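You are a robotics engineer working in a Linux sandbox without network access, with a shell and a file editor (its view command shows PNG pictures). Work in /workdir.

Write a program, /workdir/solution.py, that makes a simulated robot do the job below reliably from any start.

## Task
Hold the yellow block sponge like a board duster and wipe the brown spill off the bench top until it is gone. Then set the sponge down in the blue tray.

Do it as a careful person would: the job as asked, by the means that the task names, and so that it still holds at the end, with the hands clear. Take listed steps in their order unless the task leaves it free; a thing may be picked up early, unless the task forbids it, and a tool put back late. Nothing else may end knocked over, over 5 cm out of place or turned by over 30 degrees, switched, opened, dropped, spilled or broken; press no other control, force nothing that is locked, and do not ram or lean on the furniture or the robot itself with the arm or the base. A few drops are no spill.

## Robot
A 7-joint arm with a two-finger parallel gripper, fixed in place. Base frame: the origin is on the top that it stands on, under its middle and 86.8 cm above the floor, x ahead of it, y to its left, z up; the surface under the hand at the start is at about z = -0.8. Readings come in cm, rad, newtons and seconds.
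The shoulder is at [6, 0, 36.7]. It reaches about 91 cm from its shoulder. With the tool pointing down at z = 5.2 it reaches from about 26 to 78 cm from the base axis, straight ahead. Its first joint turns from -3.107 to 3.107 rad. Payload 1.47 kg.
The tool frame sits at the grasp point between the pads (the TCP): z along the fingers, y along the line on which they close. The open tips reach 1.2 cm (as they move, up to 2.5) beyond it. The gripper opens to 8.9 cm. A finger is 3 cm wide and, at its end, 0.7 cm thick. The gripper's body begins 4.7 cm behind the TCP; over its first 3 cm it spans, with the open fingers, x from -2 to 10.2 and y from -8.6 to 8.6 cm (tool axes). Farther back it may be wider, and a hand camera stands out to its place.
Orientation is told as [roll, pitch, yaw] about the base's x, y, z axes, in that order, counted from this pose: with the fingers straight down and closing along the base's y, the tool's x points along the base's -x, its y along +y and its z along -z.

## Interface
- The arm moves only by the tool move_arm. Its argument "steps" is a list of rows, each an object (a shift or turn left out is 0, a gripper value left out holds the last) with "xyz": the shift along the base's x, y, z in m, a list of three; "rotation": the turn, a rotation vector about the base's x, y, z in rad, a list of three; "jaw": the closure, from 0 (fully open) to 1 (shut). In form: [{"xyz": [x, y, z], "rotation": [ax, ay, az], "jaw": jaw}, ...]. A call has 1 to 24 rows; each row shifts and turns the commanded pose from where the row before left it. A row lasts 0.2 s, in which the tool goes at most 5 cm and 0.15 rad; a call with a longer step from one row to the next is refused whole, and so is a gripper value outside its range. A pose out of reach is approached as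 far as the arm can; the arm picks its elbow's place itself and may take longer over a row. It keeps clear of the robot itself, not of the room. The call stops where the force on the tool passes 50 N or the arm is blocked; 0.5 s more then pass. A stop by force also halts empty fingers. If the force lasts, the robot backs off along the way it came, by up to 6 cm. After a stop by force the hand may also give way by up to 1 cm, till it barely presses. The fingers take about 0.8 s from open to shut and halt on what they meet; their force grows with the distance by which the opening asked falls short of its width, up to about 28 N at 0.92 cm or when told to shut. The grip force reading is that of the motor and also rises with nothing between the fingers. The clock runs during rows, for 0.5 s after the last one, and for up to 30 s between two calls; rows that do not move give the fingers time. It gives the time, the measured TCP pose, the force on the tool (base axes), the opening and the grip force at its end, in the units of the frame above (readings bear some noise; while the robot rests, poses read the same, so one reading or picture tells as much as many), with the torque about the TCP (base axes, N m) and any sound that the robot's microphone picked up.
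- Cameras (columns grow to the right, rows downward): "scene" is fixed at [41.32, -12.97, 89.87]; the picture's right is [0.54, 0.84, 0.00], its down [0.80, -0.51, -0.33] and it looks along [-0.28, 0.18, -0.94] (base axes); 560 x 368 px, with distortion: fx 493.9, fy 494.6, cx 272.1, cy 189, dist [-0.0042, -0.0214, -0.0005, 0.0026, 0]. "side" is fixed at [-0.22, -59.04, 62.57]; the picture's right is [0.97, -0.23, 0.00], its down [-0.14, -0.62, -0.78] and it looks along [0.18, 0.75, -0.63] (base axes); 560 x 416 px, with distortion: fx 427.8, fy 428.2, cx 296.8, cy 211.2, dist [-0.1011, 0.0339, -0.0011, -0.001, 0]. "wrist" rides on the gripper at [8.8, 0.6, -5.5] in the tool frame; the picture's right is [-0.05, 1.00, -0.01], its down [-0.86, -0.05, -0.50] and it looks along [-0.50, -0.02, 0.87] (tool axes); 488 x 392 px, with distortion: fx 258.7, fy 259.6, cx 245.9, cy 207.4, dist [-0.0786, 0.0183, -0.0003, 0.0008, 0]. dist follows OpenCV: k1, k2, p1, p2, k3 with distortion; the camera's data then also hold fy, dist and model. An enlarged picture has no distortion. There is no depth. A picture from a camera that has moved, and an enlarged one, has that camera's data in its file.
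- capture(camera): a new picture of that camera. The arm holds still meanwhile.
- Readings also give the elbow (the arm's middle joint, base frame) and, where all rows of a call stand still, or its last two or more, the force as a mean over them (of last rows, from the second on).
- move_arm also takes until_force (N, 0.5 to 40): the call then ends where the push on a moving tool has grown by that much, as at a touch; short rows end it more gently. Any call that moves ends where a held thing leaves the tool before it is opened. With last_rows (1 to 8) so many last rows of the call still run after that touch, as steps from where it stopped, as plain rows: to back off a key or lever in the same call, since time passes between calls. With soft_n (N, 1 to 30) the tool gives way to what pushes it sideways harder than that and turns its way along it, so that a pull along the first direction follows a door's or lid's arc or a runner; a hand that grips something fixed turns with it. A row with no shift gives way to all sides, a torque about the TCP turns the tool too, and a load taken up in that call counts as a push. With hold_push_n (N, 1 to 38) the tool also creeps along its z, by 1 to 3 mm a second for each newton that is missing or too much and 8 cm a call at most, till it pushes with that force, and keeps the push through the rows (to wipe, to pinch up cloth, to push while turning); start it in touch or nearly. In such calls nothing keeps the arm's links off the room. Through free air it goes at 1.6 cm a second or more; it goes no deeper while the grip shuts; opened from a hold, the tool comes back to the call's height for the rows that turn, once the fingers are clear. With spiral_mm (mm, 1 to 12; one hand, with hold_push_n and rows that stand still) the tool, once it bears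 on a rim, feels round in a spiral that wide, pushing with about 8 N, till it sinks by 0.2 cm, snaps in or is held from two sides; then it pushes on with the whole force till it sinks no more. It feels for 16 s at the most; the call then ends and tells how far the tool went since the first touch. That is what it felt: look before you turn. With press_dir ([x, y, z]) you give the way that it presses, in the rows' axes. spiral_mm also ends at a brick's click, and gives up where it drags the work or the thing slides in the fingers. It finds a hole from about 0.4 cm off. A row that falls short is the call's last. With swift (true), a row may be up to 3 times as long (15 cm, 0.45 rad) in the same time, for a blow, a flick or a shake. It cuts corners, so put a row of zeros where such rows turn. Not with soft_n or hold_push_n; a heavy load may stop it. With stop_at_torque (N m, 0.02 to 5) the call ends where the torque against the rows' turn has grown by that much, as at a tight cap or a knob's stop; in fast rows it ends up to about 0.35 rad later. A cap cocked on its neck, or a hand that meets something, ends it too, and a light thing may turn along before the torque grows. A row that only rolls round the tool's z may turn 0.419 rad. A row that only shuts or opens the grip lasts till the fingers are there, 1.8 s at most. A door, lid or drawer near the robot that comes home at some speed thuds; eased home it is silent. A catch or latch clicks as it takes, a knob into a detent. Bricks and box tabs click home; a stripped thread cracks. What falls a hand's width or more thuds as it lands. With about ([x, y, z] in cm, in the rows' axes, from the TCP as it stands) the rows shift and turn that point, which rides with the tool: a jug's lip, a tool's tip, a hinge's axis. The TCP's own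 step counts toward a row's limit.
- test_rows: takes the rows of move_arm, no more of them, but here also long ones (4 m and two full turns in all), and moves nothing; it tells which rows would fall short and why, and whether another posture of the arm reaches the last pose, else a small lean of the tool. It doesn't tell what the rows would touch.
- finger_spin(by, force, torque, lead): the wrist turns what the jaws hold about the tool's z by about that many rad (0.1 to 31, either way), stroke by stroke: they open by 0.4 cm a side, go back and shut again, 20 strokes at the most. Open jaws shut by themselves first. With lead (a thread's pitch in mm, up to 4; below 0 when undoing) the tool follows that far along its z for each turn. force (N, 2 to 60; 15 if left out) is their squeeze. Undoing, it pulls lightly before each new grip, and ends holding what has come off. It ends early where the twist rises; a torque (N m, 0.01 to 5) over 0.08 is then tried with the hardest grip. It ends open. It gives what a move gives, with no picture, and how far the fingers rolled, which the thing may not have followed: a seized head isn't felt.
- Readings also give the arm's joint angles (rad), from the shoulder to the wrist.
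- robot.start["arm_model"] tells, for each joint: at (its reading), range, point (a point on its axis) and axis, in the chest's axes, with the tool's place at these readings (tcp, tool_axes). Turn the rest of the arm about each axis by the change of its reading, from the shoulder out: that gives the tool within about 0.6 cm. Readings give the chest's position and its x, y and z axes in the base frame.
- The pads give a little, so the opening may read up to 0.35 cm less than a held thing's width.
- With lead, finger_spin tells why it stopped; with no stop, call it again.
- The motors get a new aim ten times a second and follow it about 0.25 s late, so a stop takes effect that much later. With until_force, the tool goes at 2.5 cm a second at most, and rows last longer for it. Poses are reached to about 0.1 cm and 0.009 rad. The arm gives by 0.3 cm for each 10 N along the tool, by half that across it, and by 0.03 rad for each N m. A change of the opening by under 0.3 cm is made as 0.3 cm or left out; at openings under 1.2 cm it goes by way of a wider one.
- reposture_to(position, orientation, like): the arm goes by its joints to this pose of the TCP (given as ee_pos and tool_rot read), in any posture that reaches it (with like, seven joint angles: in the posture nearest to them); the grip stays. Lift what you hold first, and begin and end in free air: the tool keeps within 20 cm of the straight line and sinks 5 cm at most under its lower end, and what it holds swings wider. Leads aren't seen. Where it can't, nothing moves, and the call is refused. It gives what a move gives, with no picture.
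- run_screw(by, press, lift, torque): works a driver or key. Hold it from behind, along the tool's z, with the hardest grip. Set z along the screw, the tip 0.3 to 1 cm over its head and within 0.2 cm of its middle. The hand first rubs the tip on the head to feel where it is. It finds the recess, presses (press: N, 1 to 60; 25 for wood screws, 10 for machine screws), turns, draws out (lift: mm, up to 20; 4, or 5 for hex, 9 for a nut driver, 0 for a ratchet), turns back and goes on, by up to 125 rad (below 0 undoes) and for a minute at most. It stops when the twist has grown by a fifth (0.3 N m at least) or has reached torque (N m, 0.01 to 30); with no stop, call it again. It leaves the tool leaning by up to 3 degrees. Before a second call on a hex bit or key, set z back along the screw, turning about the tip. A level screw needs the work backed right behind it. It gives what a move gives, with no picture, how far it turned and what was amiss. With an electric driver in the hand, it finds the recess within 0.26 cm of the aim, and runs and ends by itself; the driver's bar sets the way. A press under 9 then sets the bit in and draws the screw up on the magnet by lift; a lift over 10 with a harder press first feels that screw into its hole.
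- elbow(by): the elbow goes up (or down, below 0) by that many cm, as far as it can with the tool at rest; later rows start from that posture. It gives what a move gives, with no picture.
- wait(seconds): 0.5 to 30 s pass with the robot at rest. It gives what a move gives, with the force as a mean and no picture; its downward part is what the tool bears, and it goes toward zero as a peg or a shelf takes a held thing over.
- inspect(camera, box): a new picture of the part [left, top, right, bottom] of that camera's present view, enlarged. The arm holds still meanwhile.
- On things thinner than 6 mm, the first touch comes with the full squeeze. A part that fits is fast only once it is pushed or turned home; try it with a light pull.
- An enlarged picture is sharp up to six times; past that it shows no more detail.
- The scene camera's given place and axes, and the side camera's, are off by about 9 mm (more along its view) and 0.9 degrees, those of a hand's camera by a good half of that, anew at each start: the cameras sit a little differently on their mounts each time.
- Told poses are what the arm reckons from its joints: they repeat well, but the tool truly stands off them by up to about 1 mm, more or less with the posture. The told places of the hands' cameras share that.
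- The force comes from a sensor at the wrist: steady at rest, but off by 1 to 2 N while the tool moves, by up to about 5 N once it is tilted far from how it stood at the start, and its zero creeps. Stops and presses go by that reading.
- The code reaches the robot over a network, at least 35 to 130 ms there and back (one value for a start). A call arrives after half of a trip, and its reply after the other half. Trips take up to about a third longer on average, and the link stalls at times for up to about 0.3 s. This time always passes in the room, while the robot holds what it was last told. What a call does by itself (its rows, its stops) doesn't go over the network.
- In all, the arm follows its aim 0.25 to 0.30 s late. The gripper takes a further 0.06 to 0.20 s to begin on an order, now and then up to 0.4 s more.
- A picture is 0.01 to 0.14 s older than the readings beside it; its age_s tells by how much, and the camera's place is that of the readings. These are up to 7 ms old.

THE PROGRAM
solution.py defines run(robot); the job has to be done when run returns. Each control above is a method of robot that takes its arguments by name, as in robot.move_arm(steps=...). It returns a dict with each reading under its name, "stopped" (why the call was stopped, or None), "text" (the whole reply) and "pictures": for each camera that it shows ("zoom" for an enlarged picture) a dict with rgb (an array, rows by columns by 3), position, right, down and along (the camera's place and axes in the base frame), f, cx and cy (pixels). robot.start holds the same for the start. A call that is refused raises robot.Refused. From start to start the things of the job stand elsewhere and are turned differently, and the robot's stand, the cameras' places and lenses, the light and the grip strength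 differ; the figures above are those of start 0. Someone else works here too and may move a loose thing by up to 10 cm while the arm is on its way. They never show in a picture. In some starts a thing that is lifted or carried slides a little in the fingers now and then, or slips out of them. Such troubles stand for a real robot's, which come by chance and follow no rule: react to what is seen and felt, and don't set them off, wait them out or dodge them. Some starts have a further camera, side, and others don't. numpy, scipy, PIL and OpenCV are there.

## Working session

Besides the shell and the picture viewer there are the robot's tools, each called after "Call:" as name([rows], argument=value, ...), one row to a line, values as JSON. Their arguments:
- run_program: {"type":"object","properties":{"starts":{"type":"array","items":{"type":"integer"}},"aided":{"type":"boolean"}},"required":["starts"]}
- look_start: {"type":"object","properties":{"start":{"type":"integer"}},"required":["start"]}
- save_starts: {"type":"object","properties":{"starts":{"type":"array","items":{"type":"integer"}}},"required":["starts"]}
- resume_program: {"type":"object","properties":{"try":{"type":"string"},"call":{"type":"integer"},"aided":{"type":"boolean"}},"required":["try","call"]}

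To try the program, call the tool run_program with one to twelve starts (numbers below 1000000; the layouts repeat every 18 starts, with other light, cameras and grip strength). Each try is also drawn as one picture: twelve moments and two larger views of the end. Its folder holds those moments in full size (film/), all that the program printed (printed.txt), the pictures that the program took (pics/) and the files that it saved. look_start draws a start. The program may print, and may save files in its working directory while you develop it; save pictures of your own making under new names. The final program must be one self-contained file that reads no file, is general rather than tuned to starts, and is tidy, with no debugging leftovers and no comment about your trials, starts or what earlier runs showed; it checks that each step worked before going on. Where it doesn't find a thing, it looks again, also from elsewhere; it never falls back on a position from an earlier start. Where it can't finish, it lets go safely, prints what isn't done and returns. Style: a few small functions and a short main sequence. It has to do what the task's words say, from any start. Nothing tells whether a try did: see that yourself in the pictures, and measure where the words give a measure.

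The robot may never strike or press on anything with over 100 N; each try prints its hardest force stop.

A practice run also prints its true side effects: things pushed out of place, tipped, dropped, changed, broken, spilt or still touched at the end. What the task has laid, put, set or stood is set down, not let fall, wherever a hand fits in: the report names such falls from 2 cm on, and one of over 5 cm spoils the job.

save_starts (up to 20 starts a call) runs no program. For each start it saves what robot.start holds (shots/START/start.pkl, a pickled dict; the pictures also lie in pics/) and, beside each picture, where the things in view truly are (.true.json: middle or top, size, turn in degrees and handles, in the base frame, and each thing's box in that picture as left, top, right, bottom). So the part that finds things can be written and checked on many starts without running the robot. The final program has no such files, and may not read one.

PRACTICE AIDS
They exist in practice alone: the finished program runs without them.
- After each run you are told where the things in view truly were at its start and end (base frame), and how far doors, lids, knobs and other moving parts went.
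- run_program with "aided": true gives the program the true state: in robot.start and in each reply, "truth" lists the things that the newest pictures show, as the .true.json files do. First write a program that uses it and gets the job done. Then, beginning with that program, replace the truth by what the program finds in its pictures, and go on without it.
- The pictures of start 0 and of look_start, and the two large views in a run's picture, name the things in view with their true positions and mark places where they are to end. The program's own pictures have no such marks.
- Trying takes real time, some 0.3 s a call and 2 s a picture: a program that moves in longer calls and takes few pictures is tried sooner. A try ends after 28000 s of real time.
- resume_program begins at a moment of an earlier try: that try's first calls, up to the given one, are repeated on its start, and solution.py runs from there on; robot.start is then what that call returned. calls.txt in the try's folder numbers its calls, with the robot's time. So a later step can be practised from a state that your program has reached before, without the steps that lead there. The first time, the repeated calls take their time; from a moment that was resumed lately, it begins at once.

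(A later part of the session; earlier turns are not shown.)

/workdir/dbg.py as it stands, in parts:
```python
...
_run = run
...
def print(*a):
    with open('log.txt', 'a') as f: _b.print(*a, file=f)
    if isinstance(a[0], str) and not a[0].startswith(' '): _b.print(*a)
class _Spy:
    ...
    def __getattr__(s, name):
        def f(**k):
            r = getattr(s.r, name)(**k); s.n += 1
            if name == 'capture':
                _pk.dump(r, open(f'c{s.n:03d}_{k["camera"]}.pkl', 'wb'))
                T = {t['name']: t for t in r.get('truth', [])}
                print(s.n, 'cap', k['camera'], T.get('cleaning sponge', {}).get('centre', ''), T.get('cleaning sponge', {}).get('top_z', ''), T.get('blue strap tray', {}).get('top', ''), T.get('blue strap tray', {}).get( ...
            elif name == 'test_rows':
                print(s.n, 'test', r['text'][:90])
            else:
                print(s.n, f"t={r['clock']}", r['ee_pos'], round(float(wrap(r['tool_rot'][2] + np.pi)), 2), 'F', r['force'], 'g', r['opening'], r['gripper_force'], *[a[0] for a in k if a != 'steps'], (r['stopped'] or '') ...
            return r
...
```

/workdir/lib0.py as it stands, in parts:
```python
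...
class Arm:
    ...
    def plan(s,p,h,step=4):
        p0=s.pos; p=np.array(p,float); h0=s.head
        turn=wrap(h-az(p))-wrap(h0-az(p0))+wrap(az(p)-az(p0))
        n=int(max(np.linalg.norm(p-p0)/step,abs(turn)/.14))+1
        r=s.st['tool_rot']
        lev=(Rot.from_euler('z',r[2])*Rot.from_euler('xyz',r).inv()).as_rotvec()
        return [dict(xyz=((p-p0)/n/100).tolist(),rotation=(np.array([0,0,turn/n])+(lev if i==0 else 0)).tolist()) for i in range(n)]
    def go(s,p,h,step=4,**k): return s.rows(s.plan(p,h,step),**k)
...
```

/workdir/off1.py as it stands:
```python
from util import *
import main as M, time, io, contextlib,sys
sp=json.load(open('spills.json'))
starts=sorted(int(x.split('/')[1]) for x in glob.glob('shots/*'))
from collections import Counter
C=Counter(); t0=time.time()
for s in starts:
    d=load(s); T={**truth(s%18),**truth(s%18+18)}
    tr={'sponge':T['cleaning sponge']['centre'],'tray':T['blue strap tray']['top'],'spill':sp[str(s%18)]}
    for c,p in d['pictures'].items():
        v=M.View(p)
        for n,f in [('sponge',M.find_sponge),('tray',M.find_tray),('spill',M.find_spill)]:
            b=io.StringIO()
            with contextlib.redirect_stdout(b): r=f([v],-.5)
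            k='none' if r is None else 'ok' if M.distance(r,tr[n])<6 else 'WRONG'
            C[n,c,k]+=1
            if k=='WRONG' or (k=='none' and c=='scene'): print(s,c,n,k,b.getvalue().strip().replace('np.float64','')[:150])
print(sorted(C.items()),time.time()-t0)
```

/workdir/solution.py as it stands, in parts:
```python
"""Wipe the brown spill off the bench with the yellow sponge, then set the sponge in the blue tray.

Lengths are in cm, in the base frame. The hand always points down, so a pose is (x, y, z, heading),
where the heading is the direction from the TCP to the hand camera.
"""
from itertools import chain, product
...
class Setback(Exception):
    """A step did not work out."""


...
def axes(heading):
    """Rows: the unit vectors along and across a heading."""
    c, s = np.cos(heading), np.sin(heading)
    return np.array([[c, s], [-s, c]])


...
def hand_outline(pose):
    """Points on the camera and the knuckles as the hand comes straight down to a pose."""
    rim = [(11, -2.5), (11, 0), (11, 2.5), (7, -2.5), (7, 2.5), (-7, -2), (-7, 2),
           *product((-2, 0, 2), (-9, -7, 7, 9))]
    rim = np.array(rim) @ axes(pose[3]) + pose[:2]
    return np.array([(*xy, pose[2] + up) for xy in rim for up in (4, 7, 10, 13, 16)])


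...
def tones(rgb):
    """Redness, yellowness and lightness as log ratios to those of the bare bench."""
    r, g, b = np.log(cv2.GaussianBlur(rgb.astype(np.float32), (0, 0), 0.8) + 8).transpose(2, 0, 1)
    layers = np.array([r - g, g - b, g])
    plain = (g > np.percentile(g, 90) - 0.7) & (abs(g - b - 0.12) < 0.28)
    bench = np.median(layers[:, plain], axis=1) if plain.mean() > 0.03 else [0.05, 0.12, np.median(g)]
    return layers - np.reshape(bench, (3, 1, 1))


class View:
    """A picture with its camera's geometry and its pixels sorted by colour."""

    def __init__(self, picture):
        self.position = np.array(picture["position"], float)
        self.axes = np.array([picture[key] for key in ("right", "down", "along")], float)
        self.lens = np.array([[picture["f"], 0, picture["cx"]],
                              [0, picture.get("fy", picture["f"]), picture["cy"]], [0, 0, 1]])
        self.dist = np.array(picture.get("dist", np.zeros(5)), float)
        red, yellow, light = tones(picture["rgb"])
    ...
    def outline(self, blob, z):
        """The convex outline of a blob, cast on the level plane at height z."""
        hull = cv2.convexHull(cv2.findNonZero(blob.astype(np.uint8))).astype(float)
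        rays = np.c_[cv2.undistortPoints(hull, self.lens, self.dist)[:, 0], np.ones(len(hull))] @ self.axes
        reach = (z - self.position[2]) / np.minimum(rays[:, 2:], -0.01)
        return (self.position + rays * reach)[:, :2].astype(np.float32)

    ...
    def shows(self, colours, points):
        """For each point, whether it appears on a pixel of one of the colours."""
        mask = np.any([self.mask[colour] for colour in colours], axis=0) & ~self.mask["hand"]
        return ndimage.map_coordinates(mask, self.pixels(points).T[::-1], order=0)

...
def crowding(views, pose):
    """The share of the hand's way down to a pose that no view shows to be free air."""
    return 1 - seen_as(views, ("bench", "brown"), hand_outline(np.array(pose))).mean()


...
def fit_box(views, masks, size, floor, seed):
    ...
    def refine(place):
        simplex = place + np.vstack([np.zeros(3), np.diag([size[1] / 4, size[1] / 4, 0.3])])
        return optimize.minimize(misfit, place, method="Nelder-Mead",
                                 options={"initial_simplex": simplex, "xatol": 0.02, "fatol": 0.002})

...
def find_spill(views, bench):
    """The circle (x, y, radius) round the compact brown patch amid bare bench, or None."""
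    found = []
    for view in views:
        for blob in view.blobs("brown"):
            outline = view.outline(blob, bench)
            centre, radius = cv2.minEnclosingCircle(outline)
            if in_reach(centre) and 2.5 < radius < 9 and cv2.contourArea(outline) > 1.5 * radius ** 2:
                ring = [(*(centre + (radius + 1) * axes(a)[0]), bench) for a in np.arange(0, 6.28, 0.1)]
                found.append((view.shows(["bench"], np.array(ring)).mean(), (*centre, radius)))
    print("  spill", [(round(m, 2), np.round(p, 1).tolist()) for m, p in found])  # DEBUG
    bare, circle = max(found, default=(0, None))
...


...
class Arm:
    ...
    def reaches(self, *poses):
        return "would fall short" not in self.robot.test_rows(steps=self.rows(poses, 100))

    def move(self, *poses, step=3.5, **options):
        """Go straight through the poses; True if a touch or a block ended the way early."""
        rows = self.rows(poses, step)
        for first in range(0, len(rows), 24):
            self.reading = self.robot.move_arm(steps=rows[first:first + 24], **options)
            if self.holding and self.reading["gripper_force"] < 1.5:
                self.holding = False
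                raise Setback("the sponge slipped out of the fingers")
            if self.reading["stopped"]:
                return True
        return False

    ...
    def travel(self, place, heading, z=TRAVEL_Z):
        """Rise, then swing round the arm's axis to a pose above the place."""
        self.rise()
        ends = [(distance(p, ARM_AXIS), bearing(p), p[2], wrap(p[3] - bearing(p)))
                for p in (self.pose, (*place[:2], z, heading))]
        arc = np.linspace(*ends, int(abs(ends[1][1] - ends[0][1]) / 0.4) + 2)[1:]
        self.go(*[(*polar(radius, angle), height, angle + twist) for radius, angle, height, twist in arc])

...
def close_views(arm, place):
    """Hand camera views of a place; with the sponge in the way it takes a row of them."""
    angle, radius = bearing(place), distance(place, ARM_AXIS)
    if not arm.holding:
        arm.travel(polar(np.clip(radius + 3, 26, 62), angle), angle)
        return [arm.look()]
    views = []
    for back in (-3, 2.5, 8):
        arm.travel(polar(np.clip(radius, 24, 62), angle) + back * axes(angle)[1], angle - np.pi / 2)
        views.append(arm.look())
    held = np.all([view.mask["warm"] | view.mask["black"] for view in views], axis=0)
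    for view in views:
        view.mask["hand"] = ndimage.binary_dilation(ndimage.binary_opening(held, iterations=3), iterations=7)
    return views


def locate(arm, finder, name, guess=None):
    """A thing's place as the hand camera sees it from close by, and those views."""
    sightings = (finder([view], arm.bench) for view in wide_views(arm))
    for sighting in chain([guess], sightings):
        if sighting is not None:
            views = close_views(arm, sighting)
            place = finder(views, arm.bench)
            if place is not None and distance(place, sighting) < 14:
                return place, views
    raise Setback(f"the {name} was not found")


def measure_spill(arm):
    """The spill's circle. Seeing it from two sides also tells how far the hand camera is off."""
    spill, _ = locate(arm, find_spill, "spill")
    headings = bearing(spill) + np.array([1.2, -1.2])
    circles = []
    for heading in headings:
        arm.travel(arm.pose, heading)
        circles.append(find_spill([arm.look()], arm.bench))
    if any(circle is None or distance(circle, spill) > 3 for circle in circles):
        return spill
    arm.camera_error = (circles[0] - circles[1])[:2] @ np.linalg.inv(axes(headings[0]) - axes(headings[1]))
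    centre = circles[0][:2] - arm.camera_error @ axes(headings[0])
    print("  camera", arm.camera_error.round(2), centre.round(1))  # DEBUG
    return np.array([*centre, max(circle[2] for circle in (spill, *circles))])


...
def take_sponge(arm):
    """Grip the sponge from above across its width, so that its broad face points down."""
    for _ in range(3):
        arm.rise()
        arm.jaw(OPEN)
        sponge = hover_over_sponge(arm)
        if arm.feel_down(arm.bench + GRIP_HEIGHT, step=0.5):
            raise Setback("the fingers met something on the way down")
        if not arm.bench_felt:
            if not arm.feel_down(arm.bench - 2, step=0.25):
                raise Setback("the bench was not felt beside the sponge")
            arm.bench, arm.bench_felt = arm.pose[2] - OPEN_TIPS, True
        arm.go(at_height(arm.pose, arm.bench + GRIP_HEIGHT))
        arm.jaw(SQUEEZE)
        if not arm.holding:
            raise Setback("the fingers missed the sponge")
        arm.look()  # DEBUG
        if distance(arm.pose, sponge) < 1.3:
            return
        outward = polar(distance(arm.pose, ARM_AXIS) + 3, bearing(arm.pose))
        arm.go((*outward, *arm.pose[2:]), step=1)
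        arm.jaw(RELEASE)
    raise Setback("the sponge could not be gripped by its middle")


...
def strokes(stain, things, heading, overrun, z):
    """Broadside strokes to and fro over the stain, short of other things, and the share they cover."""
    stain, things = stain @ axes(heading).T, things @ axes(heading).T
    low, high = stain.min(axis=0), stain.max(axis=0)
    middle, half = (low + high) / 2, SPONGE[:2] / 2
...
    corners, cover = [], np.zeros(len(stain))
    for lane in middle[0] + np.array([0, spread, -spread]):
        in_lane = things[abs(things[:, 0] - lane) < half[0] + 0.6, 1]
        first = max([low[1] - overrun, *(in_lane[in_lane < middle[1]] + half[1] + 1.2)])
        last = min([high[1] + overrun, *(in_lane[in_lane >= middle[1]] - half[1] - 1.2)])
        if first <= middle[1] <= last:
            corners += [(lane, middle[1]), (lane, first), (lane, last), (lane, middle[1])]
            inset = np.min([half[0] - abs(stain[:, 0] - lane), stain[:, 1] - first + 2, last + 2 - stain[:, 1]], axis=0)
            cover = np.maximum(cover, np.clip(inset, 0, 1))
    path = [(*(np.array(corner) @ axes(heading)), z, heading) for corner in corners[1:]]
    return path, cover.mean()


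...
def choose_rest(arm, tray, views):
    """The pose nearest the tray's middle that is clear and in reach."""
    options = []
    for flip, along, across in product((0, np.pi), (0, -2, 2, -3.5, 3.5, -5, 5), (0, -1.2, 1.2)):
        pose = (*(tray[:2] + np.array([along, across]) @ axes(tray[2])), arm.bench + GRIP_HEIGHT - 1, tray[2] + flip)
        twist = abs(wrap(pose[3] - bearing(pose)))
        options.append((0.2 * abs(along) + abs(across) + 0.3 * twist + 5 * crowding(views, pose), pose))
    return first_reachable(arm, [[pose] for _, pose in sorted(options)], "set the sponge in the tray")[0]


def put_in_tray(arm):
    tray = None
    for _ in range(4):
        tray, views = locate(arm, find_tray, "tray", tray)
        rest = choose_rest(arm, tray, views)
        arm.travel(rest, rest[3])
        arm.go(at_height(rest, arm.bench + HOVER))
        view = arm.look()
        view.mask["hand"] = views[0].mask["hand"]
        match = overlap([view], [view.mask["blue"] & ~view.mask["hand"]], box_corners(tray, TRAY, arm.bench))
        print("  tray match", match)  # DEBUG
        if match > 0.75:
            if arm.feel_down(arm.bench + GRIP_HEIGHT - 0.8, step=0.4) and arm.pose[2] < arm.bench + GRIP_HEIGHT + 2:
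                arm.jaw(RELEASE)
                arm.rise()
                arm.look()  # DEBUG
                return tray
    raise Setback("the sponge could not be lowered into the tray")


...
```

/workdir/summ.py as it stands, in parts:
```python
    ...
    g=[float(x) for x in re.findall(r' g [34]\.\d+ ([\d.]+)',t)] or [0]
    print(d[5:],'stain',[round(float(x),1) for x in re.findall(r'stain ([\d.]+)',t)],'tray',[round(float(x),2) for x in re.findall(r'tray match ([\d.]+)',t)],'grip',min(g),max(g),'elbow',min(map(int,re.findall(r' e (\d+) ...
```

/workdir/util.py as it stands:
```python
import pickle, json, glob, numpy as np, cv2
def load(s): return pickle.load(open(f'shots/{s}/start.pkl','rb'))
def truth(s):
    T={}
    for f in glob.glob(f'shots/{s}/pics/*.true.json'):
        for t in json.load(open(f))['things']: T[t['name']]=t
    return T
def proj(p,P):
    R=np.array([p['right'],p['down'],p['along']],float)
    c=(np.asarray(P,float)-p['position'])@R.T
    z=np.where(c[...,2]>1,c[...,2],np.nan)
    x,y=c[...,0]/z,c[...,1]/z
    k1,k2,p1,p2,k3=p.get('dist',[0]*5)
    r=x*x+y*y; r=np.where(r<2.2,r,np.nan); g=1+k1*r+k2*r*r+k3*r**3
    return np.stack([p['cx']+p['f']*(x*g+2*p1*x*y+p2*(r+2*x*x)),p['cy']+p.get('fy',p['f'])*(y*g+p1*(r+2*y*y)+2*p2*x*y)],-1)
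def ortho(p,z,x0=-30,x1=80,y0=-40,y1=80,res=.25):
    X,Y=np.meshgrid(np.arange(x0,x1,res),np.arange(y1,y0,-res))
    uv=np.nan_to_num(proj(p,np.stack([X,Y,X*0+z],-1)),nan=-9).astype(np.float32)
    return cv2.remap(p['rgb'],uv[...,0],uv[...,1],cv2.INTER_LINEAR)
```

```bash
cd /workdir; cp main.py main_v1.py; cat > main.py <<'E'
"""Wipe the brown spill off the bench with the yellow sponge, then set the sponge in the blue tray.

Lengths are in cm, in the base frame. The hand points down, so a pose is (x, y, z, heading),
where the heading is the direction from the TCP to the hand camera.
"""
from collections import namedtuple
from itertools import chain, product

import cv2
import numpy as np
from scipy import ndimage, optimize
from scipy.spatial.transform import Rotation

SPONGE = (8.8, 5.8, 3.0)
SPONGE_ON_EDGE = [(8.8, 3.0, 5.8), (5.8, 3.0, 8.8)]
TRAY = (25.0, 16.0, 4.0)
ARM_AXIS = np.array([6.0, 0.0])

TRAVEL_Z = 29.0      # TCP height at which hand and sponge pass over the things on the bench
HOVER = 10.0         # TCP over the bench for a last look before going down
GRIP_HEIGHT = 3.1    # TCP over the sponge's underside; the fingertips stay short of it
OPEN_TIPS, SHUT_TIPS = 1.2, 2.5    # reach of the fingertips beyond the TCP
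OPEN, RELEASE, SQUEEZE, SHUT = 0.0, 0.2, 0.58, 0.85
PUSH = 5.0           # newtons on the sponge

Box = namedtuple("Box", "x y yaw size floor")


class Setback(Exception):
    """A step did not work out."""


# ---------------------------------------------------------------- geometry

def wrap(angle):
    return (angle + np.pi) % (2 * np.pi) - np.pi


def axes(heading):
    """Rows: the unit vectors along and across a heading."""
    c, s = np.cos(heading), np.sin(heading)
    return np.array([[c, s], [-s, c]])


def distance(a, b):
    return np.hypot(a[0] - b[0], a[1] - b[1])


def bearing(point):
    return np.arctan2(point[1] - ARM_AXIS[1], point[0] - ARM_AXIS[0])


def polar(radius, angle):
    return ARM_AXIS + radius * axes(angle)[0]


def in_reach(point):
    return 14 < distance(point, ARM_AXIS) < 86 and abs(bearing(point)) < 2.2


def at_height(pose, z):
    return np.array([pose[0], pose[1], z, pose[3]])


def twist(pose):
    """How far the wrist is turned from its middle, where the camera faces away from the arm."""
    return wrap(pose[3] - bearing(pose))


def lean(pose):
    """The outward lean of the fingers that a place at the edge of the reach calls for."""
    return np.clip((distance(pose, ARM_AXIS) - 69) / 22, 0, 0.45)


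def orientation(pose):
    tilt = Rotation.from_rotvec([*(-lean(pose) * axes(bearing(pose))[1]), 0])
    return tilt * Rotation.from_euler("z", pose[3] - np.pi)


def beside(box, offsets):
    """The places at these offsets, along and across, from a box's middle."""
    return np.array(offsets) @ axes(box.yaw) + box[:2]


def corners(box):
    offsets = np.array(list(product((-0.5, 0.5), (-0.5, 0.5), (0, 1)))) * box.size
    return np.c_[beside(box, offsets[:, :2]), box.floor + offsets[:, 2]]


def ring(centre, radius, z):
    return np.array([(*(centre[:2] + radius * axes(angle)[0]), z) for angle in np.arange(0, 2 * np.pi, 0.1)])


def hand_outline(pose):
    """Points on the camera and the knuckles as the hand comes straight down to a pose."""
    rim = [*product((-7, 7, 11), (-2.5, 0, 2.5)), *product((-2, 0, 2), (-9, -7, 7, 9))]
    rim = np.array(rim) @ axes(pose[3]) + pose[:2]
    return np.array([(*xy, pose[2] + up) for xy in rim for up in (4, 7, 10, 13, 16)])


# ---------------------------------------------------------------- seeing

def tones(rgb):
    """Redness, yellowness and lightness as log ratios to those of the bare bench."""
    r, g, b = np.log(cv2.GaussianBlur(rgb.astype(np.float32), (0, 0), 0.8) + 8).transpose(2, 0, 1)
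    layers = np.array([r - g, g - b, g])
    plain = (g > np.percentile(g, 90) - 0.7) & (abs(g - b - 0.12) < 0.28)
    bench = np.median(layers[:, plain], axis=1) if plain.mean() > 0.03 else [0.05, 0.12, np.median(g)]
    return layers - np.reshape(bench, (3, 1, 1))


class View:
    """A picture with its camera's geometry and its pixels sorted by colour."""

    def __init__(self, picture):
        self.position = np.array(picture["position"], float)
        self.axes = np.array([picture[key] for key in ("right", "down", "along")], float)
        self.lens = np.array([[picture["f"], 0, picture["cx"]],
                              [0, picture.get("fy", picture["f"]), picture["cy"]], [0, 0, 1]])
        self.dist = np.array(picture.get("dist", np.zeros(5)), float)
        red, yellow, light = tones(picture["rgb"])
        self.shape = light.shape
        self.mask = {
            "yellow": (yellow > 0.3) & (red < 0.3 * yellow) & (light > -0.6),
            "brown": (red > 0.12) & (yellow > 0.1) & (red + yellow > 0.38) & (light < -0.25),
            "warm": red + yellow > 0.25,
            "blue": (red < -0.12) & (yellow < -0.25),
            "bench": (abs(red) < 0.09) & (abs(red + yellow) < 0.15) & (light > -0.8),
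            "black": (light < -0.8) & (abs(red + yellow) < 0.38),
            "hand": np.zeros(self.shape, bool),
        }

    def pixels(self, points):
        """Where points appear; those far outside the field of view are put just off the picture."""
        local = (points - self.position) @ self.axes.T
        rays = local / np.maximum(local[:, 2:], 0.1)
        rays = np.c_[np.clip(rays[:, :2], -1.3, 1.3), np.ones(len(rays))]
        return cv2.projectPoints(rays, np.zeros(3), np.zeros(3), self.lens, self.dist)[0][:, 0]

    def outline(self, blob, z):
        """The convex outline of a blob, cast on the level plane at height z."""
        hull = cv2.convexHull(cv2.findNonZero(blob.astype(np.uint8))).astype(float)
        rays = np.c_[cv2.undistortPoints(hull, self.lens, self.dist)[:, 0], np.ones(len(hull))] @ self.axes
        depth = (z - self.position[2]) / np.minimum(rays[:, 2:], -0.01)
        return (self.position + rays * depth)[:, :2].astype(np.float32)

    def silhouette(self, box):
        hull = cv2.convexHull(np.round(self.pixels(corners(box)) * 16).astype(np.int32))
        return cv2.fillConvexPoly(np.zeros(self.shape, np.uint8), hull, 1, shift=4).view(bool)

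    def shows(self, colours, points):
        """For each point, whether it appears on a pixel of one of the colours."""
        mask = np.any([self.mask[colour] for colour in colours], axis=0) & ~self.mask["hand"]
        return ndimage.map_coordinates(mask, self.pixels(points).T[::-1], order=0)

    def blobs(self, colour, whole):
        """The patches of a colour; with whole, only those that the picture's edge does not cut."""
        mask = ndimage.binary_closing(self.mask[colour], iterations=2) | self.mask[colour]
        labels, _ = ndimage.label(mask & ~self.mask["hand"], np.ones((3, 3)))
        cut = np.r_[labels[0], labels[-1], labels[:, 0], labels[:, -1]] if whole else []
        return [labels == i for i in np.flatnonzero(np.bincount(labels.ravel()) > 60) if i and i not in cut]


def seen_as(views, colours, points):
    return np.any([view.shows(colours, points) for view in views], axis=0)


def crowding(views, pose, low_colour):
    """The share of the hand's way down to a pose that no view shows to be free air."""
    return 1 - seen_as(views, ["bench", low_colour], hand_outline(pose)).mean()


def match(views, masks, box):
    """How well a box's silhouette fits the masks, from 0 to 1; black robot parts may hide some of it."""
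    both = either = 0
    for view, mask in zip(views, masks):
        drawn, mask = view.silhouette(box) & ~view.mask["hand"], mask & ~view.mask["hand"]
        both += np.count_nonzero(drawn & mask)
        either += np.count_nonzero(drawn | mask) - 0.6 * np.count_nonzero(drawn & ~mask & view.mask["black"])
    return both / max(either, 1)


def fit_box(views, masks, size, floor, seed):
    """The box of this size near the seed that fits the masks best, as (match, box)."""
    def refine(place):
        simplex = place + np.vstack([np.zeros(3), np.diag([size[0] / 6, size[0] / 6, 0.3])])
        return optimize.minimize(lambda p: -match(views, masks, Box(*p, size, floor)), place, method="Nelder-Mead",
                                 options={"initial_simplex": simplex, "xatol": 0.02, "fatol": 0.002})

    rough = min((refine(np.array([*seed, yaw])) for yaw in (0, 1.05, 2.1)), key=lambda fit: fit.fun)
    best = refine(rough.x)
    return -best.fun, Box(*best.x, size, floor)


def find_box(views, colour, size, floor, whole):
    """The best (match, box) among the patches of this colour that are about as large as the box."""
    patches = []
    for view in views:
        for blob in view.blobs(colour, whole):
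            centre, sides, _ = cv2.minAreaRect(view.outline(blob, floor + size[2] / 2))
            if in_reach(centre) and max(sides) < 1.7 * max(size):
                patches.append((view, blob, centre, np.prod(sides) / np.prod(size[:2])))
    fits = []
    for seed in [centre for _, _, centre, share in patches if share > 0.45]:
        masks = [sum((blob for source, blob, centre, _ in patches
                      if source is view and distance(centre, seed) < 0.7 * size[0]),
                     np.zeros(view.shape, bool)) for view in views]
        fits.append(fit_box(views, masks, size, floor, seed))
    print("  fit", colour, size[2], [np.round([m, *p[:3]], 2).tolist() for m, p in sorted(fits)[::-1][:2]])  # DEBUG
    return max(fits, default=(0, None))


def find_sponge(views, bench):
    """The sponge's box, lying flat unless standing on an edge fits clearly better, or None."""
    best, sponge = find_box(views, "yellow", SPONGE, bench, whole=True)
    for size in SPONGE_ON_EDGE if best < 0.9 else []:
        score, box = find_box(views, "yellow", size, bench, whole=True)
        if score - 0.03 > best:
            best, sponge = score - 0.03, box
    return sponge if best > 0.72 else None


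def find_tray(views, bench):
    score, tray = find_box(views, "blue", TRAY, bench, whole=False)
    return tray if score > 0.72 else None


def find_spill(views, bench):
    """The circle (x, y, radius) round the largest compact brown patch amid bare bench, or None."""
    found = []
    for view in views:
        for blob in view.blobs("brown", whole=True):
            outline = view.outline(blob, bench)
            centre, radius = cv2.minEnclosingCircle(outline)
            if in_reach(centre) and 2.5 < radius < 9 and cv2.contourArea(outline) > 1.5 * radius ** 2:
                if view.shows(["bench"], ring(centre, radius + 1, bench)).mean() > 0.7:
                    found.append(np.array([*centre, radius]))
    print("  spill", np.round(found, 1).tolist())  # DEBUG
    return max(found, key=lambda circle: circle[2], default=None)


def survey(views, spill, bench):
    """The places round the spill that are stained, and those where other things stand."""
    steps = np.arange(-15, 15, 0.25)
    offsets = np.dstack(np.meshgrid(steps, steps, [0]))
    grid, away = offsets + (*spill[:2], bench), np.linalg.norm(offsets, axis=2)
    brown, bare = (seen_as(views, [colour], grid.reshape(-1, 3)).reshape(away.shape) for colour in ("brown", "bench"))
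    puddle = ndimage.binary_dilation(brown, iterations=3) | (away < spill[2] + 1)
    puddle = ndimage.binary_propagation(away < spill[2], mask=puddle)
    taken = ndimage.binary_opening(~bare & ~puddle, iterations=2)
    return grid[brown & puddle, :2], grid[taken, :2]


# ---------------------------------------------------------------- moving

class Arm:
    """The robot, its latest reading and what it has learnt of the bench and its hand camera."""

    def __init__(self, robot):
        self.robot, self.reading = robot, robot.start
        self.fixed_cameras = [name for name in ("scene", "side") if name in robot.start["pictures"]]
        self.bench, self.bench_felt = 0.0, False   # the robot stands on the bench, about level with it
        self.camera_error = np.zeros(2)            # along and across the heading
        self.holding, self.taken_from = False, None

    @property
    def orientation(self):
        return Rotation.from_euler("xyz", self.reading["tool_rot"])

    @property
    def pose(self):
        yaw = 2 * np.arctan2(*self.orientation.as_quat()[2:])
        return np.array([*self.reading["ee_pos"], wrap(yaw + np.pi)])

    def rows(self, poses, step):
        """Rows straight through the poses; the wrist never turns past its end stop."""
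        way = [np.array([*pose[:3], bearing(pose) + twist(pose)]) for pose in (self.pose, *poses)]
        rows, position, turned = [], way[0][:3], self.orientation
        for a, b in zip(way, way[1:]):
            length = np.linalg.norm(b[:3] - a[:3]) + 28 * abs(b[3] - a[3])
            length += distance(a, b) if lean(a) or lean(b) else 0
            for pose in np.linspace(a, b, int(length / step) + 2)[1:]:
                turn = (orientation(pose) * turned.inv()).as_rotvec()
                turn /= max(1, np.linalg.norm(turn) / (0.04 * step))
                rows.append({"xyz": ((pose[:3] - position) / 100).tolist(), "rotation": turn.tolist()})
                position, turned = pose[:3], Rotation.from_rotvec(turn) * turned
        return rows

    def reaches(self, *poses):
        return "would fall short" not in self.robot.test_rows(steps=self.rows(poses, 60))

    def send(self, rows, **options):
        """Run rows and check the hold on the sponge; True if a touch or a block ended them early."""
        for first in range(0, len(rows), 24):
            self.reading = self.robot.move_arm(steps=rows[first:first + 24], **options)
            stopped = self.reading["stopped"]
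            if self.holding and self.reading["gripper_force"] < 2 and not self.jaw(SQUEEZE):
                raise Setback("the sponge slipped out of the fingers")
            if stopped:
                return True
        return False

    def go(self, *poses, step=3.5, **options):
        if self.send(self.rows(poses, step), **options) and np.linalg.norm(self.pose[:3] - poses[-1][:3]) > 1:
            raise Setback(f"the arm did not get through ({self.reading['stopped']})")

    def rise(self):
        if self.pose[2] < TRAVEL_Z - 1:
            self.go(at_height(self.pose, TRAVEL_Z))

    def travel(self, place, heading, z=TRAVEL_Z):
        """Rise, then swing round the arm's axis to a pose above the place."""
        self.rise()
        ends = [(distance(p, ARM_AXIS), bearing(p), p[2], twist(p)) for p in (self.pose, (*place[:2], z, heading))]
        arc = np.linspace(*ends, int(abs(ends[1][1] - ends[0][1]) / 0.4) + 2)[1:]
        self.go(*[(*polar(radius, angle), height, angle + turn) for radius, angle, height, turn in arc])

    def hover(self, pose, height=HOVER):
        self.travel(pose, pose[3])
        self.go(at_height(pose, self.bench + height))

    def feel_down(self, height, step=0.4):
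        """Sink gently to a height over the bench; True if something was touched on the way."""
        return self.send(self.rows([at_height(self.pose, self.bench + height)], step), until_force=2.5)

    def press_down(self):
        """Press the held sponge on what is below; gives how much higher than on the bench that ends."""
        self.feel_down(GRIP_HEIGHT - 0.5)
        self.send([{}] * 6, hold_push_n=PUSH)
        return self.pose[2] - self.bench - GRIP_HEIGHT

    def jaw(self, closure):
        """Set the fingers; True if they then hold something."""
        self.reading = self.robot.move_arm(steps=[{"jaw": closure}, {}, {}])
        self.holding = closure == SQUEEZE and self.reading["gripper_force"] > 1.2
        return self.holding

    def look(self, camera="wrist"):
        view = View(self.robot.capture(camera=camera)["pictures"][camera])
        if camera == "wrist":
            view.position[:2] -= self.camera_error @ axes(self.pose[3])
        return view


def cheapest(arm, options):
    """Of (cost, path) options, the cheapest path that the arm can come down to and follow, or None."""
    for _, path in sorted(options):
        if all(abs(twist(pose)) < 2.6 for pose in path) and arm.reaches(at_height(path[0], arm.pose[2]), *path):
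            return np.array(path)
    return None


# ---------------------------------------------------------------- looking round

def wide_views(arm):
    """Views of the bench from where the arm is, then from one lookout after another."""
    yield from map(arm.look, arm.fixed_cameras)
    for angle, radius in ((0.7, 54), (1.3, 46), (0.1, 46), (-0.6, 50), (0.7, 34)):
        arm.travel(polar(radius, angle), angle, TRAVEL_Z + 11)
        yield from map(arm.look, ["wrist", *arm.fixed_cameras])


def close_views(arm, place):
    """Hand camera views of a place; with the sponge in the way it takes a row of them."""
    angle, radius = bearing(place), distance(place, ARM_AXIS)
    if not arm.holding:
        arm.travel(polar(np.clip(radius + 3, 26, 66), angle), angle)
        return [arm.look()]
    views = []
    for back in (-3, 2.5, 8):
        arm.travel(polar(np.clip(radius, 24, 66), angle) + back * axes(angle)[1], angle - np.pi / 2)
        views.append(arm.look())
    held = np.all([view.mask["warm"] | view.mask["black"] for view in views], axis=0)
    for view in views:
        view.mask["hand"] = ndimage.binary_dilation(ndimage.binary_opening(held, iterations=3), iterations=7)
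    return views


def locate(arm, finder, name, guess=None):
    """A thing as the hand camera sees it from close by, and those views."""
    sightings = (finder([view], arm.bench) for view in wide_views(arm))
    for sighting in chain([guess], sightings):
        if sighting is not None:
            views = close_views(arm, sighting)
            thing = finder(views, arm.bench)
            if thing is not None and distance(thing, sighting) < 14:
                return thing, views
    raise Setback(f"the {name} was not found")


def measure_spill(arm):
    """The spill's circle. Seeing it from two sides also tells how far the hand camera is off."""
    spill, _ = locate(arm, find_spill, "spill")
    headings = bearing(spill) + np.array([1.2, -1.2])
    circles = []
    for heading in headings:
        arm.travel(arm.pose, heading)
        circles.append(find_spill([arm.look()], arm.bench))
    if any(circle is None or distance(circle, spill) > 3 or abs(circle[2] - spill[2]) > 0.5 for circle in circles):
        return spill
    arm.camera_error = (circles[0] - circles[1])[:2] @ np.linalg.inv(axes(headings[0]) - axes(headings[1]))
    centre = circles[0][:2] - arm.camera_error @ axes(headings[0])
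    print("  camera", arm.camera_error.round(2), centre.round(1))  # DEBUG
    return np.array([*centre, max(circle[2] for circle in (spill, *circles))])


# ---------------------------------------------------------------- taking the sponge

def plan_grasp(arm, sponge, views):
    """The most central pose astride a flat sponge that is clear and in reach, or None."""
    if sponge.size != SPONGE:
        return None
    lowest = arm.bench + (GRIP_HEIGHT if arm.bench_felt else 0.3)
    options = []
    for flip, skew, along in product((0, np.pi), (0, -0.2, 0.2), (0, -0.8, 0.8, -2, 2, -3.2, 3.2)):
        pose = (*beside(sponge, (along, 0)), lowest, sponge.yaw + flip + skew)
        cost = abs(along) + 3 * abs(skew) + 0.5 * abs(twist(pose)) + 5 * crowding(views, pose, "yellow")
        options.append((cost, [pose]))
    path = cheapest(arm, options)
    return None if path is None else path[0]


def grip(arm, grasp):
    """Go down astride the sponge, feel for the bench if its height is not known yet, and squeeze."""
    if abs(wrap(grasp[3] - arm.pose[3])) > 0.7:
        arm.hover(grasp)
    arm.go(at_height(grasp, arm.bench + HOVER), at_height(grasp, arm.bench + 7))
    if arm.feel_down(GRIP_HEIGHT):
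        return False
    if not arm.bench_felt:
        if not arm.feel_down(-2, step=0.25):
            raise Setback("the bench was not felt beside the sponge")
        arm.bench, arm.bench_felt = arm.pose[2] - OPEN_TIPS, True
        arm.go(at_height(arm.pose, arm.bench + GRIP_HEIGHT))
    arm.taken_from = arm.pose
    return arm.jaw(SQUEEZE)


def drag_clear(arm, sponge, views):
    """Draw the sponge towards open bench with the fingertips; one that stands on an edge topples flat."""
    flat = sponge.size == SPONGE
    top = sponge.size[2] + SHUT_TIPS
    options = []
    for turn in np.arange(8) * np.pi / 4 if flat else (-np.pi / 2, np.pi / 2):
        way = axes(sponge.yaw + turn)[0]
        bare = seen_as(views, ["bench", "brown"], ring(sponge[:2] + 9 * way, 4, arm.bench)).mean()
        for along in (0, -2.5, 2.5):
            start = beside(sponge, (along, 0))
            path = [(*xy, arm.bench + top - 1, bearing(sponge)) for xy in (start, start + 5.5 * way)]
            options.append((0.1 * abs(along) - bare + crowding(views, path[1], "yellow"), path))
    path = cheapest(arm, options)
    if path is None:
        raise Setback("the sponge is out of reach")
    arm.rise()
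    arm.jaw(SHUT)
    arm.hover(path[0], top + 5)
    if arm.feel_down(top - 1.5):
        depth = arm.pose[2] - 0.6
        arm.go(at_height(path[0], depth), at_height(path[1], depth - (0 if flat else 1)), step=0.6)


def take_sponge(arm):
    """Grip the sponge from above across the middle of its width, so that its broad face points down."""
    arm.rise()
    sponge = find_sponge([arm.look()], arm.bench)
    for _ in range(6):
        arm.rise()
        arm.jaw(OPEN)
        sponge, views = locate(arm, find_sponge, "sponge", sponge)
        grasp = plan_grasp(arm, sponge, views)
        if grasp is not None:
            arm.hover(grasp)
            now = find_sponge([arm.look()], arm.bench)
            if now is None or distance(now, sponge) > 2.5:
                continue
            sponge, grasp = now, plan_grasp(arm, now, views)
        if grasp is None or not grip(arm, grasp):
            drag_clear(arm, sponge, views)
        elif distance(grasp, sponge) > 1:
            arm.go((*polar(distance(grasp, ARM_AXIS) + 3, bearing(grasp)), *arm.pose[2:]), step=1)
            arm.jaw(RELEASE)
        else:
            return
    raise Setback("the sponge could not be gripped by its middle")


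# ---------------------------------------------------------------- wiping

def strokes(stain, things, heading, overrun):
    """Broadside strokes to and fro over the stain, short of other things, and the share they cover."""
    stain, things = stain @ axes(heading).T, things @ axes(heading).T
    low, high = stain.min(axis=0), stain.max(axis=0)
    middle, half = (low + high) / 2, np.array(SPONGE[:2]) / 2
    spread = max((high[0] - low[0]) / 2 - half[0] + 0.8 + 0.6 * overrun, 0.3)
    turns, cover = [], np.zeros(len(stain))
    for lane in middle[0] + np.array([0, spread, -spread]):
        in_lane = things[abs(things[:, 0] - lane) < half[0] + 0.8, 1]
        first = max([low[1] - overrun, *(in_lane[in_lane < middle[1]] + half[1] + 1.5)])
        last = min([high[1] + overrun, *(in_lane[in_lane >= middle[1]] - half[1] - 1.5)])
        if first < last:
            centre = np.clip(middle[1], first, last)
            turns += [(lane, centre), (lane, first), (lane, last), (lane, centre)]
            inset = [half[0] - abs(stain[:, 0] - lane), stain[:, 1] - first + 2.5, last + 2.5 - stain[:, 1]]
            cover = np.maximum(cover, np.clip(np.min(inset, axis=0), 0, 1))
    return [np.array(turn) @ axes(heading) for turn in turns[1:]], cover.mean()


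def plan_wipe(arm, stain, things, views):
    """The reachable strokes that cover the stain best."""
    options = []
    for turn, overrun in product(np.arange(-2.4, 2.5, 0.2), (2.0, 0.0, -1.5)):
        heading = bearing(stain.mean(axis=0)) + turn
        places, cover = strokes(stain, things, heading, overrun)
        path = [(*xy, arm.bench + GRIP_HEIGHT - 0.5, heading) for xy in places]
        if path:
            length = sum(map(distance, path, path[1:]))
            crowded = max(crowding(views, pose, "brown") for pose in path[:2])
            options.append((-40 * cover - 0.05 * length + 0.3 * abs(turn) + 2 * crowded, path))
    path = cheapest(arm, options)
    if path is None:
        raise Setback("there is no clear way to wipe the spill")
    return path


def wipe(arm, path):
    arm.hover(path[0], HOVER - 1)
    excess = arm.press_down()
    print("  excess", excess)  # DEBUG
    if excess > 2:
        raise Setback("the sponge came down on something other than the bench")
    if abs(excess) > 0.65:
        arm.jaw(RELEASE)
        raise Setback("the sponge had slid in the fingers")
    for pose in path[1:]:
        arm.go(at_height(pose, arm.pose[2]), step=1, hold_push_n=PUSH)


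def wipe_up(arm, spill):
    """Wipe the whole spill, then whatever is still seen of it; True once no brown is left."""
    views = close_views(arm, spill)
    stain, things = survey(views, spill, arm.bench)
    print("  stain", len(stain) / 16, "things", len(things) / 16)  # DEBUG
    stain = np.vstack([stain, ring(spill, spill[2] - 0.5, arm.bench)[:, :2]])
    for _ in range(4):
        wipe(arm, plan_wipe(arm, stain, things, views))
        views = close_views(arm, spill)
        stain, things = survey(views, spill, arm.bench)
        print("  stain", len(stain) / 16, "things", len(things) / 16)  # DEBUG
        if len(stain) < 2:
            return True
    return False


# ---------------------------------------------------------------- putting the sponge away

def plan_rest(arm, tray, views):
    """The pose nearest the tray's middle that is clear and in reach."""
    options = []
    for flip, along, across in product((0, np.pi), (0, -2, 2, -3.5, 3.5, -5.5, 5.5), (0, -1.2, 1.2, -2.4, 2.4)):
        pose = (*beside(tray, (along, across)), arm.bench + GRIP_HEIGHT - 0.5, tray.yaw + flip)
        strain = 0.3 * abs(twist(pose)) + 10 * lean(pose)
        options.append((0.2 * abs(along) + abs(across) + strain + 5 * crowding(views, pose, "blue"), [pose]))
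    path = cheapest(arm, options)
    if path is None:
        raise Setback("the tray is out of reach")
    return path[0]


def lies_in_tray(arm):
    """Whether the hand camera sees the sponge with blue all round it."""
    view = arm.look()
    sponge = find_sponge([view], arm.bench)
    if sponge is None:
        return False
    border = corners(sponge._replace(size=np.add(sponge.size, (1.5, 1.5, 0))))
    return view.shows(["blue", "warm", "black"], border).mean() > 0.7


def put_in_tray(arm):
    """Lower the sponge onto the tray's floor, following the tray if it has been moved, and let go."""
    tray = None
    for _ in range(3):
        earlier = tray
        tray, views = locate(arm, find_tray, "tray", tray)
        arm.hover(plan_rest(arm, tray, views))
        view = arm.look()
        view.mask["hand"] = views[0].mask["hand"]
        print("  tray match", match([view], [view.mask["blue"]], tray))  # DEBUG
        in_place = match([view], [view.mask["blue"]], tray) > 0.75 or (earlier and distance(earlier, tray) < 1)
        if in_place and arm.press_down() < 2.5:
            arm.go(at_height(arm.pose, arm.pose[2] + 0.3))
            arm.jaw(RELEASE)
            arm.rise()
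            if not lies_in_tray(arm):
                raise Setback("the sponge is not seen in the tray")
            return
    raise Setback("the sponge could not be lowered into the tray")


def let_go(arm):
    """Set a sponge that is still held down where it was taken from, and lift the hand clear."""
    try:
        if arm.holding:
            arm.hover(arm.taken_from)
            arm.feel_down(GRIP_HEIGHT - 0.5)
            arm.jaw(RELEASE)
        arm.rise()
    except (Setback, arm.robot.Refused) as trouble:
        print("Could not withdraw:", trouble)


def run(robot):
    arm = Arm(robot)
    spill, clean = None, None
    for _ in range(8):
        try:
            if spill is None:
                spill = measure_spill(arm)
            if not arm.holding:
                take_sponge(arm)
            if clean is None:
                clean = wipe_up(arm, spill)
            put_in_tray(arm)
            print("Done: the spill is gone." if clean else "Not done: some brown is still seen.",
                  "The sponge lies in the tray.")
            return
        except (Setback, robot.Refused) as trouble:
            print("Setback:", trouble)
    let_go(arm)
    print("Not done:", "" if clean else "wiping up the spill and", "setting the sponge down in the tray.")
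E
python3 off1.py | grep -v 'spill none' | cut -c1-620; python3 - <<'E'
# highest wrong sponge scores with the true sponge painted out
from util import *
import main as M, io, contextlib
M.print=lambda *a:None
out=[]
for s in sorted(int(x.split('/')[1]) for x in glob.glob('shots/*')):
    d=load(s); T={**truth(s%18),**truth(s%18+18)}; c=T['cleaning sponge']['centre']
    for cam,p in d['pictures'].items():
        v=M.View(p); v.mask['yellow']&=~v.silhouette(M.Box(c[0],c[1],0,(14,14,5),-1))
        out.append(max((round(m,2),s,cam,z[2],b and np.round(b[:2]).tolist()) for z in [M.SPONGE]+M.SPONGE_ON_EDGE for m,b in [M.find_box([v],'yellow',z,0,True)]))
print(str(sorted(out)[::-1][:8]).replace('np.float64',''))
E
```

```text
9 wrist tray WRONG fit blue 4.0 [[0.82, 86.63, 22.69, 3.03], [0.7, 41.83, 54.9, 0.09]]
17 wrist spill WRONG spill [[20.3, 37.4, 4.8], [52.9, 65.4, 7.0]]
26 scene sponge none fit yellow 3.0 [[0.44, -2.5, 31.92, 1.73]]
  fit yellow 5.8 [[0.62, -2.72, 31.93, 1.42]]
  fit yellow 8.8 [[0.73, -2.84, 31.32, 1.45]]
[(('spill', 'scene', 'none'), 10), (('spill', 'scene', 'ok'), 28), (('spill', 'side', 'ok'), 38), (('spill', 'wrist', 'WRONG'), 1), (('spill', 'wrist', 'none'), 16), (('spill', 'wrist', 'ok'), 21), (('sponge', 'scene', 'none'), 1), (('sponge', 'scene', 'ok'), 37), (('sponge', 'side', 'none'), 1), (('sponge', 'side', 'ok'), 37), (('sponge', 'wrist', 'none'), 26), (('sponge', 'wrist', 'ok'), 12), (('tray', 'scene', 'ok'), 38), (('tray', 'side', 'none'), 1), (('tray', 'side', 'ok'), 37), (('tray', 'wrist', 'WRONG'), 1), (('tray', 'wrist', 'none'), 12), (('tray', 'wrist', 'ok'), 25)] 16.435637950897217
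[((0.81), 23, 'scene', 8.8, [-14.0, 41.0]), ((0.79), 5, 'side', 8.8, [-14.0, 39.0]), ((0.77), 19, 'scene', 5.8, [6.0, 46.0]), ((0.77), 10, 'scene', 8.8, [-17.0, 49.0]), ((0.77), 0, 'wrist', 3.0, [77.0, 20.0]), ((0.76), 19, 'side', 3.0, [-11.0, 41.0]), ((0.76), 15, 'scene', 8.8, [-24.0, 44.0]), ((0.75), 7, 'scene', 8.8, [4.0, 46.0])]
```

```bash
cd /workdir; python3 - <<'E'
s=open('main.py').read()
s=s.replace('''                if view.shows(["bench"], ring(centre, radius + 1, bench)).mean() > 0.7:
                    found.append(np.array([*centre, radius]))
    print("  spill", np.round(found, 1).tolist())  # DEBUG
    return max(found, key=lambda circle: circle[2], default=None)
''','''                bare = view.shows(["bench"], ring(centre, radius + 1, bench)).mean()
                found.append((bare, (*centre, radius)))
    print("  spill", np.round([(b, *c) for b, c in found], 1).tolist())  # DEBUG
    bare, circle = max(found, default=(0, None))
    return np.array(circle) if bare > 0.7 else None
''').replace("round the largest compact","round the compact")
s=s.replace('(yellow > 0.3) & (red < 0.3 * yellow)','(yellow > 0.3) & (red > -0.13) & (red < 0.3 * yellow)')
s=s.replace('''        if score - 0.03 > best:
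            best, sponge = score - 0.03, box
    return sponge if best > 0.72 else None''','''        if score > max(best + 0.03, 0.84):
            best, sponge = score, box
    return sponge if best > 0.72 else None''')
open('main.py','w').write(s)
E
cat > off2.py <<'E'
from util import *
import main as M, io, contextlib
M.print=lambda *a:None
out=[];good=[]
for s in sorted(int(x.split('/')[1]) for x in glob.glob('shots/*')):
    d=load(s); T={**truth(s%18),**truth(s%18+18)}; c=T['cleaning sponge']['centre']
    for cam,p in d['pictures'].items():
        v=M.View(p); t=M.tones(p['rgb'])
        def col(b): m=v.silhouette(b)&v.mask['yellow']; return round(float(np.median(t[0][m])),2)
        b=M.find_sponge([v],0)
        if b and M.distance(b,c)<6: good.append(col(b))
        v.mask['yellow']&=~v.silhouette(M.Box(c[0],c[1],0,(14,14,5),-1))
        b=M.find_sponge([v],0)
        if b: out.append((s,cam,np.round(b[:2]).tolist(),b.size[2],col(b)))
print(out, min(good),max(good),len(good))
E
python3 off2.py
cat >> dbg.py <<'E'


def _fault(robot, kind):
    """Test harness only: injects one fault."""
    class F(_Spy):
        done = False; moves = 0; wiped = False
        def move_arm(s, **k):
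            send = _Spy.__getattr__(s, 'move_arm')
            if k.get('hold_push_n'): s.wiped = True
            if not s.done and s.last['gripper_force'] > 3 and s.last['ee_pos'][2] > 20 and (s.wiped or not kind[0]):
                s.moves += 1
                if s.moves == kind[1]:
                    s.done = True; print('INJECT drop')
                    n = max(1, int(len(k['steps']) * kind[2]))
                    send(steps=k['steps'][:n - 1] + [dict(r, jaw=0.1) for r in k['steps'][n - 1:n + 2]])
                    k = dict(steps=[dict(jaw=SQUEEZE)])
            s.last = send(**k)
            return s.last
    f = F(robot); f.last = robot.start
    return f
E
cat > fault.py <<'E'


def run(robot):
    kind = {52: (0, 1, .5), -2: (1, 4, .55), -8: (1, 5, .5), 24: (0, 2, .5)}[round(robot.start['ee_pos'][0])]
    spy = _fault(robot, kind)
    spy.start = dict(robot.start, pictures={k: v for k, v in robot.start['pictures'].items() if k != 'side'})
    _run(spy)
    for c in robot.start['pictures']: spy.capture(camera=c)
E
cat main.py dbg.py fault.py > solution.py
```

```text
[(0, 'wrist', [77.0, 20.0], 3.0, 0.12), (18, 'wrist', [78.0, 20.0], 3.0, 0.16), (19, 'side', [-11.0, 41.0], 3.0, 0.11), (36, 'wrist', [78.0, 20.0], 3.0, 0.14)] -0.05 0.1 85
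```

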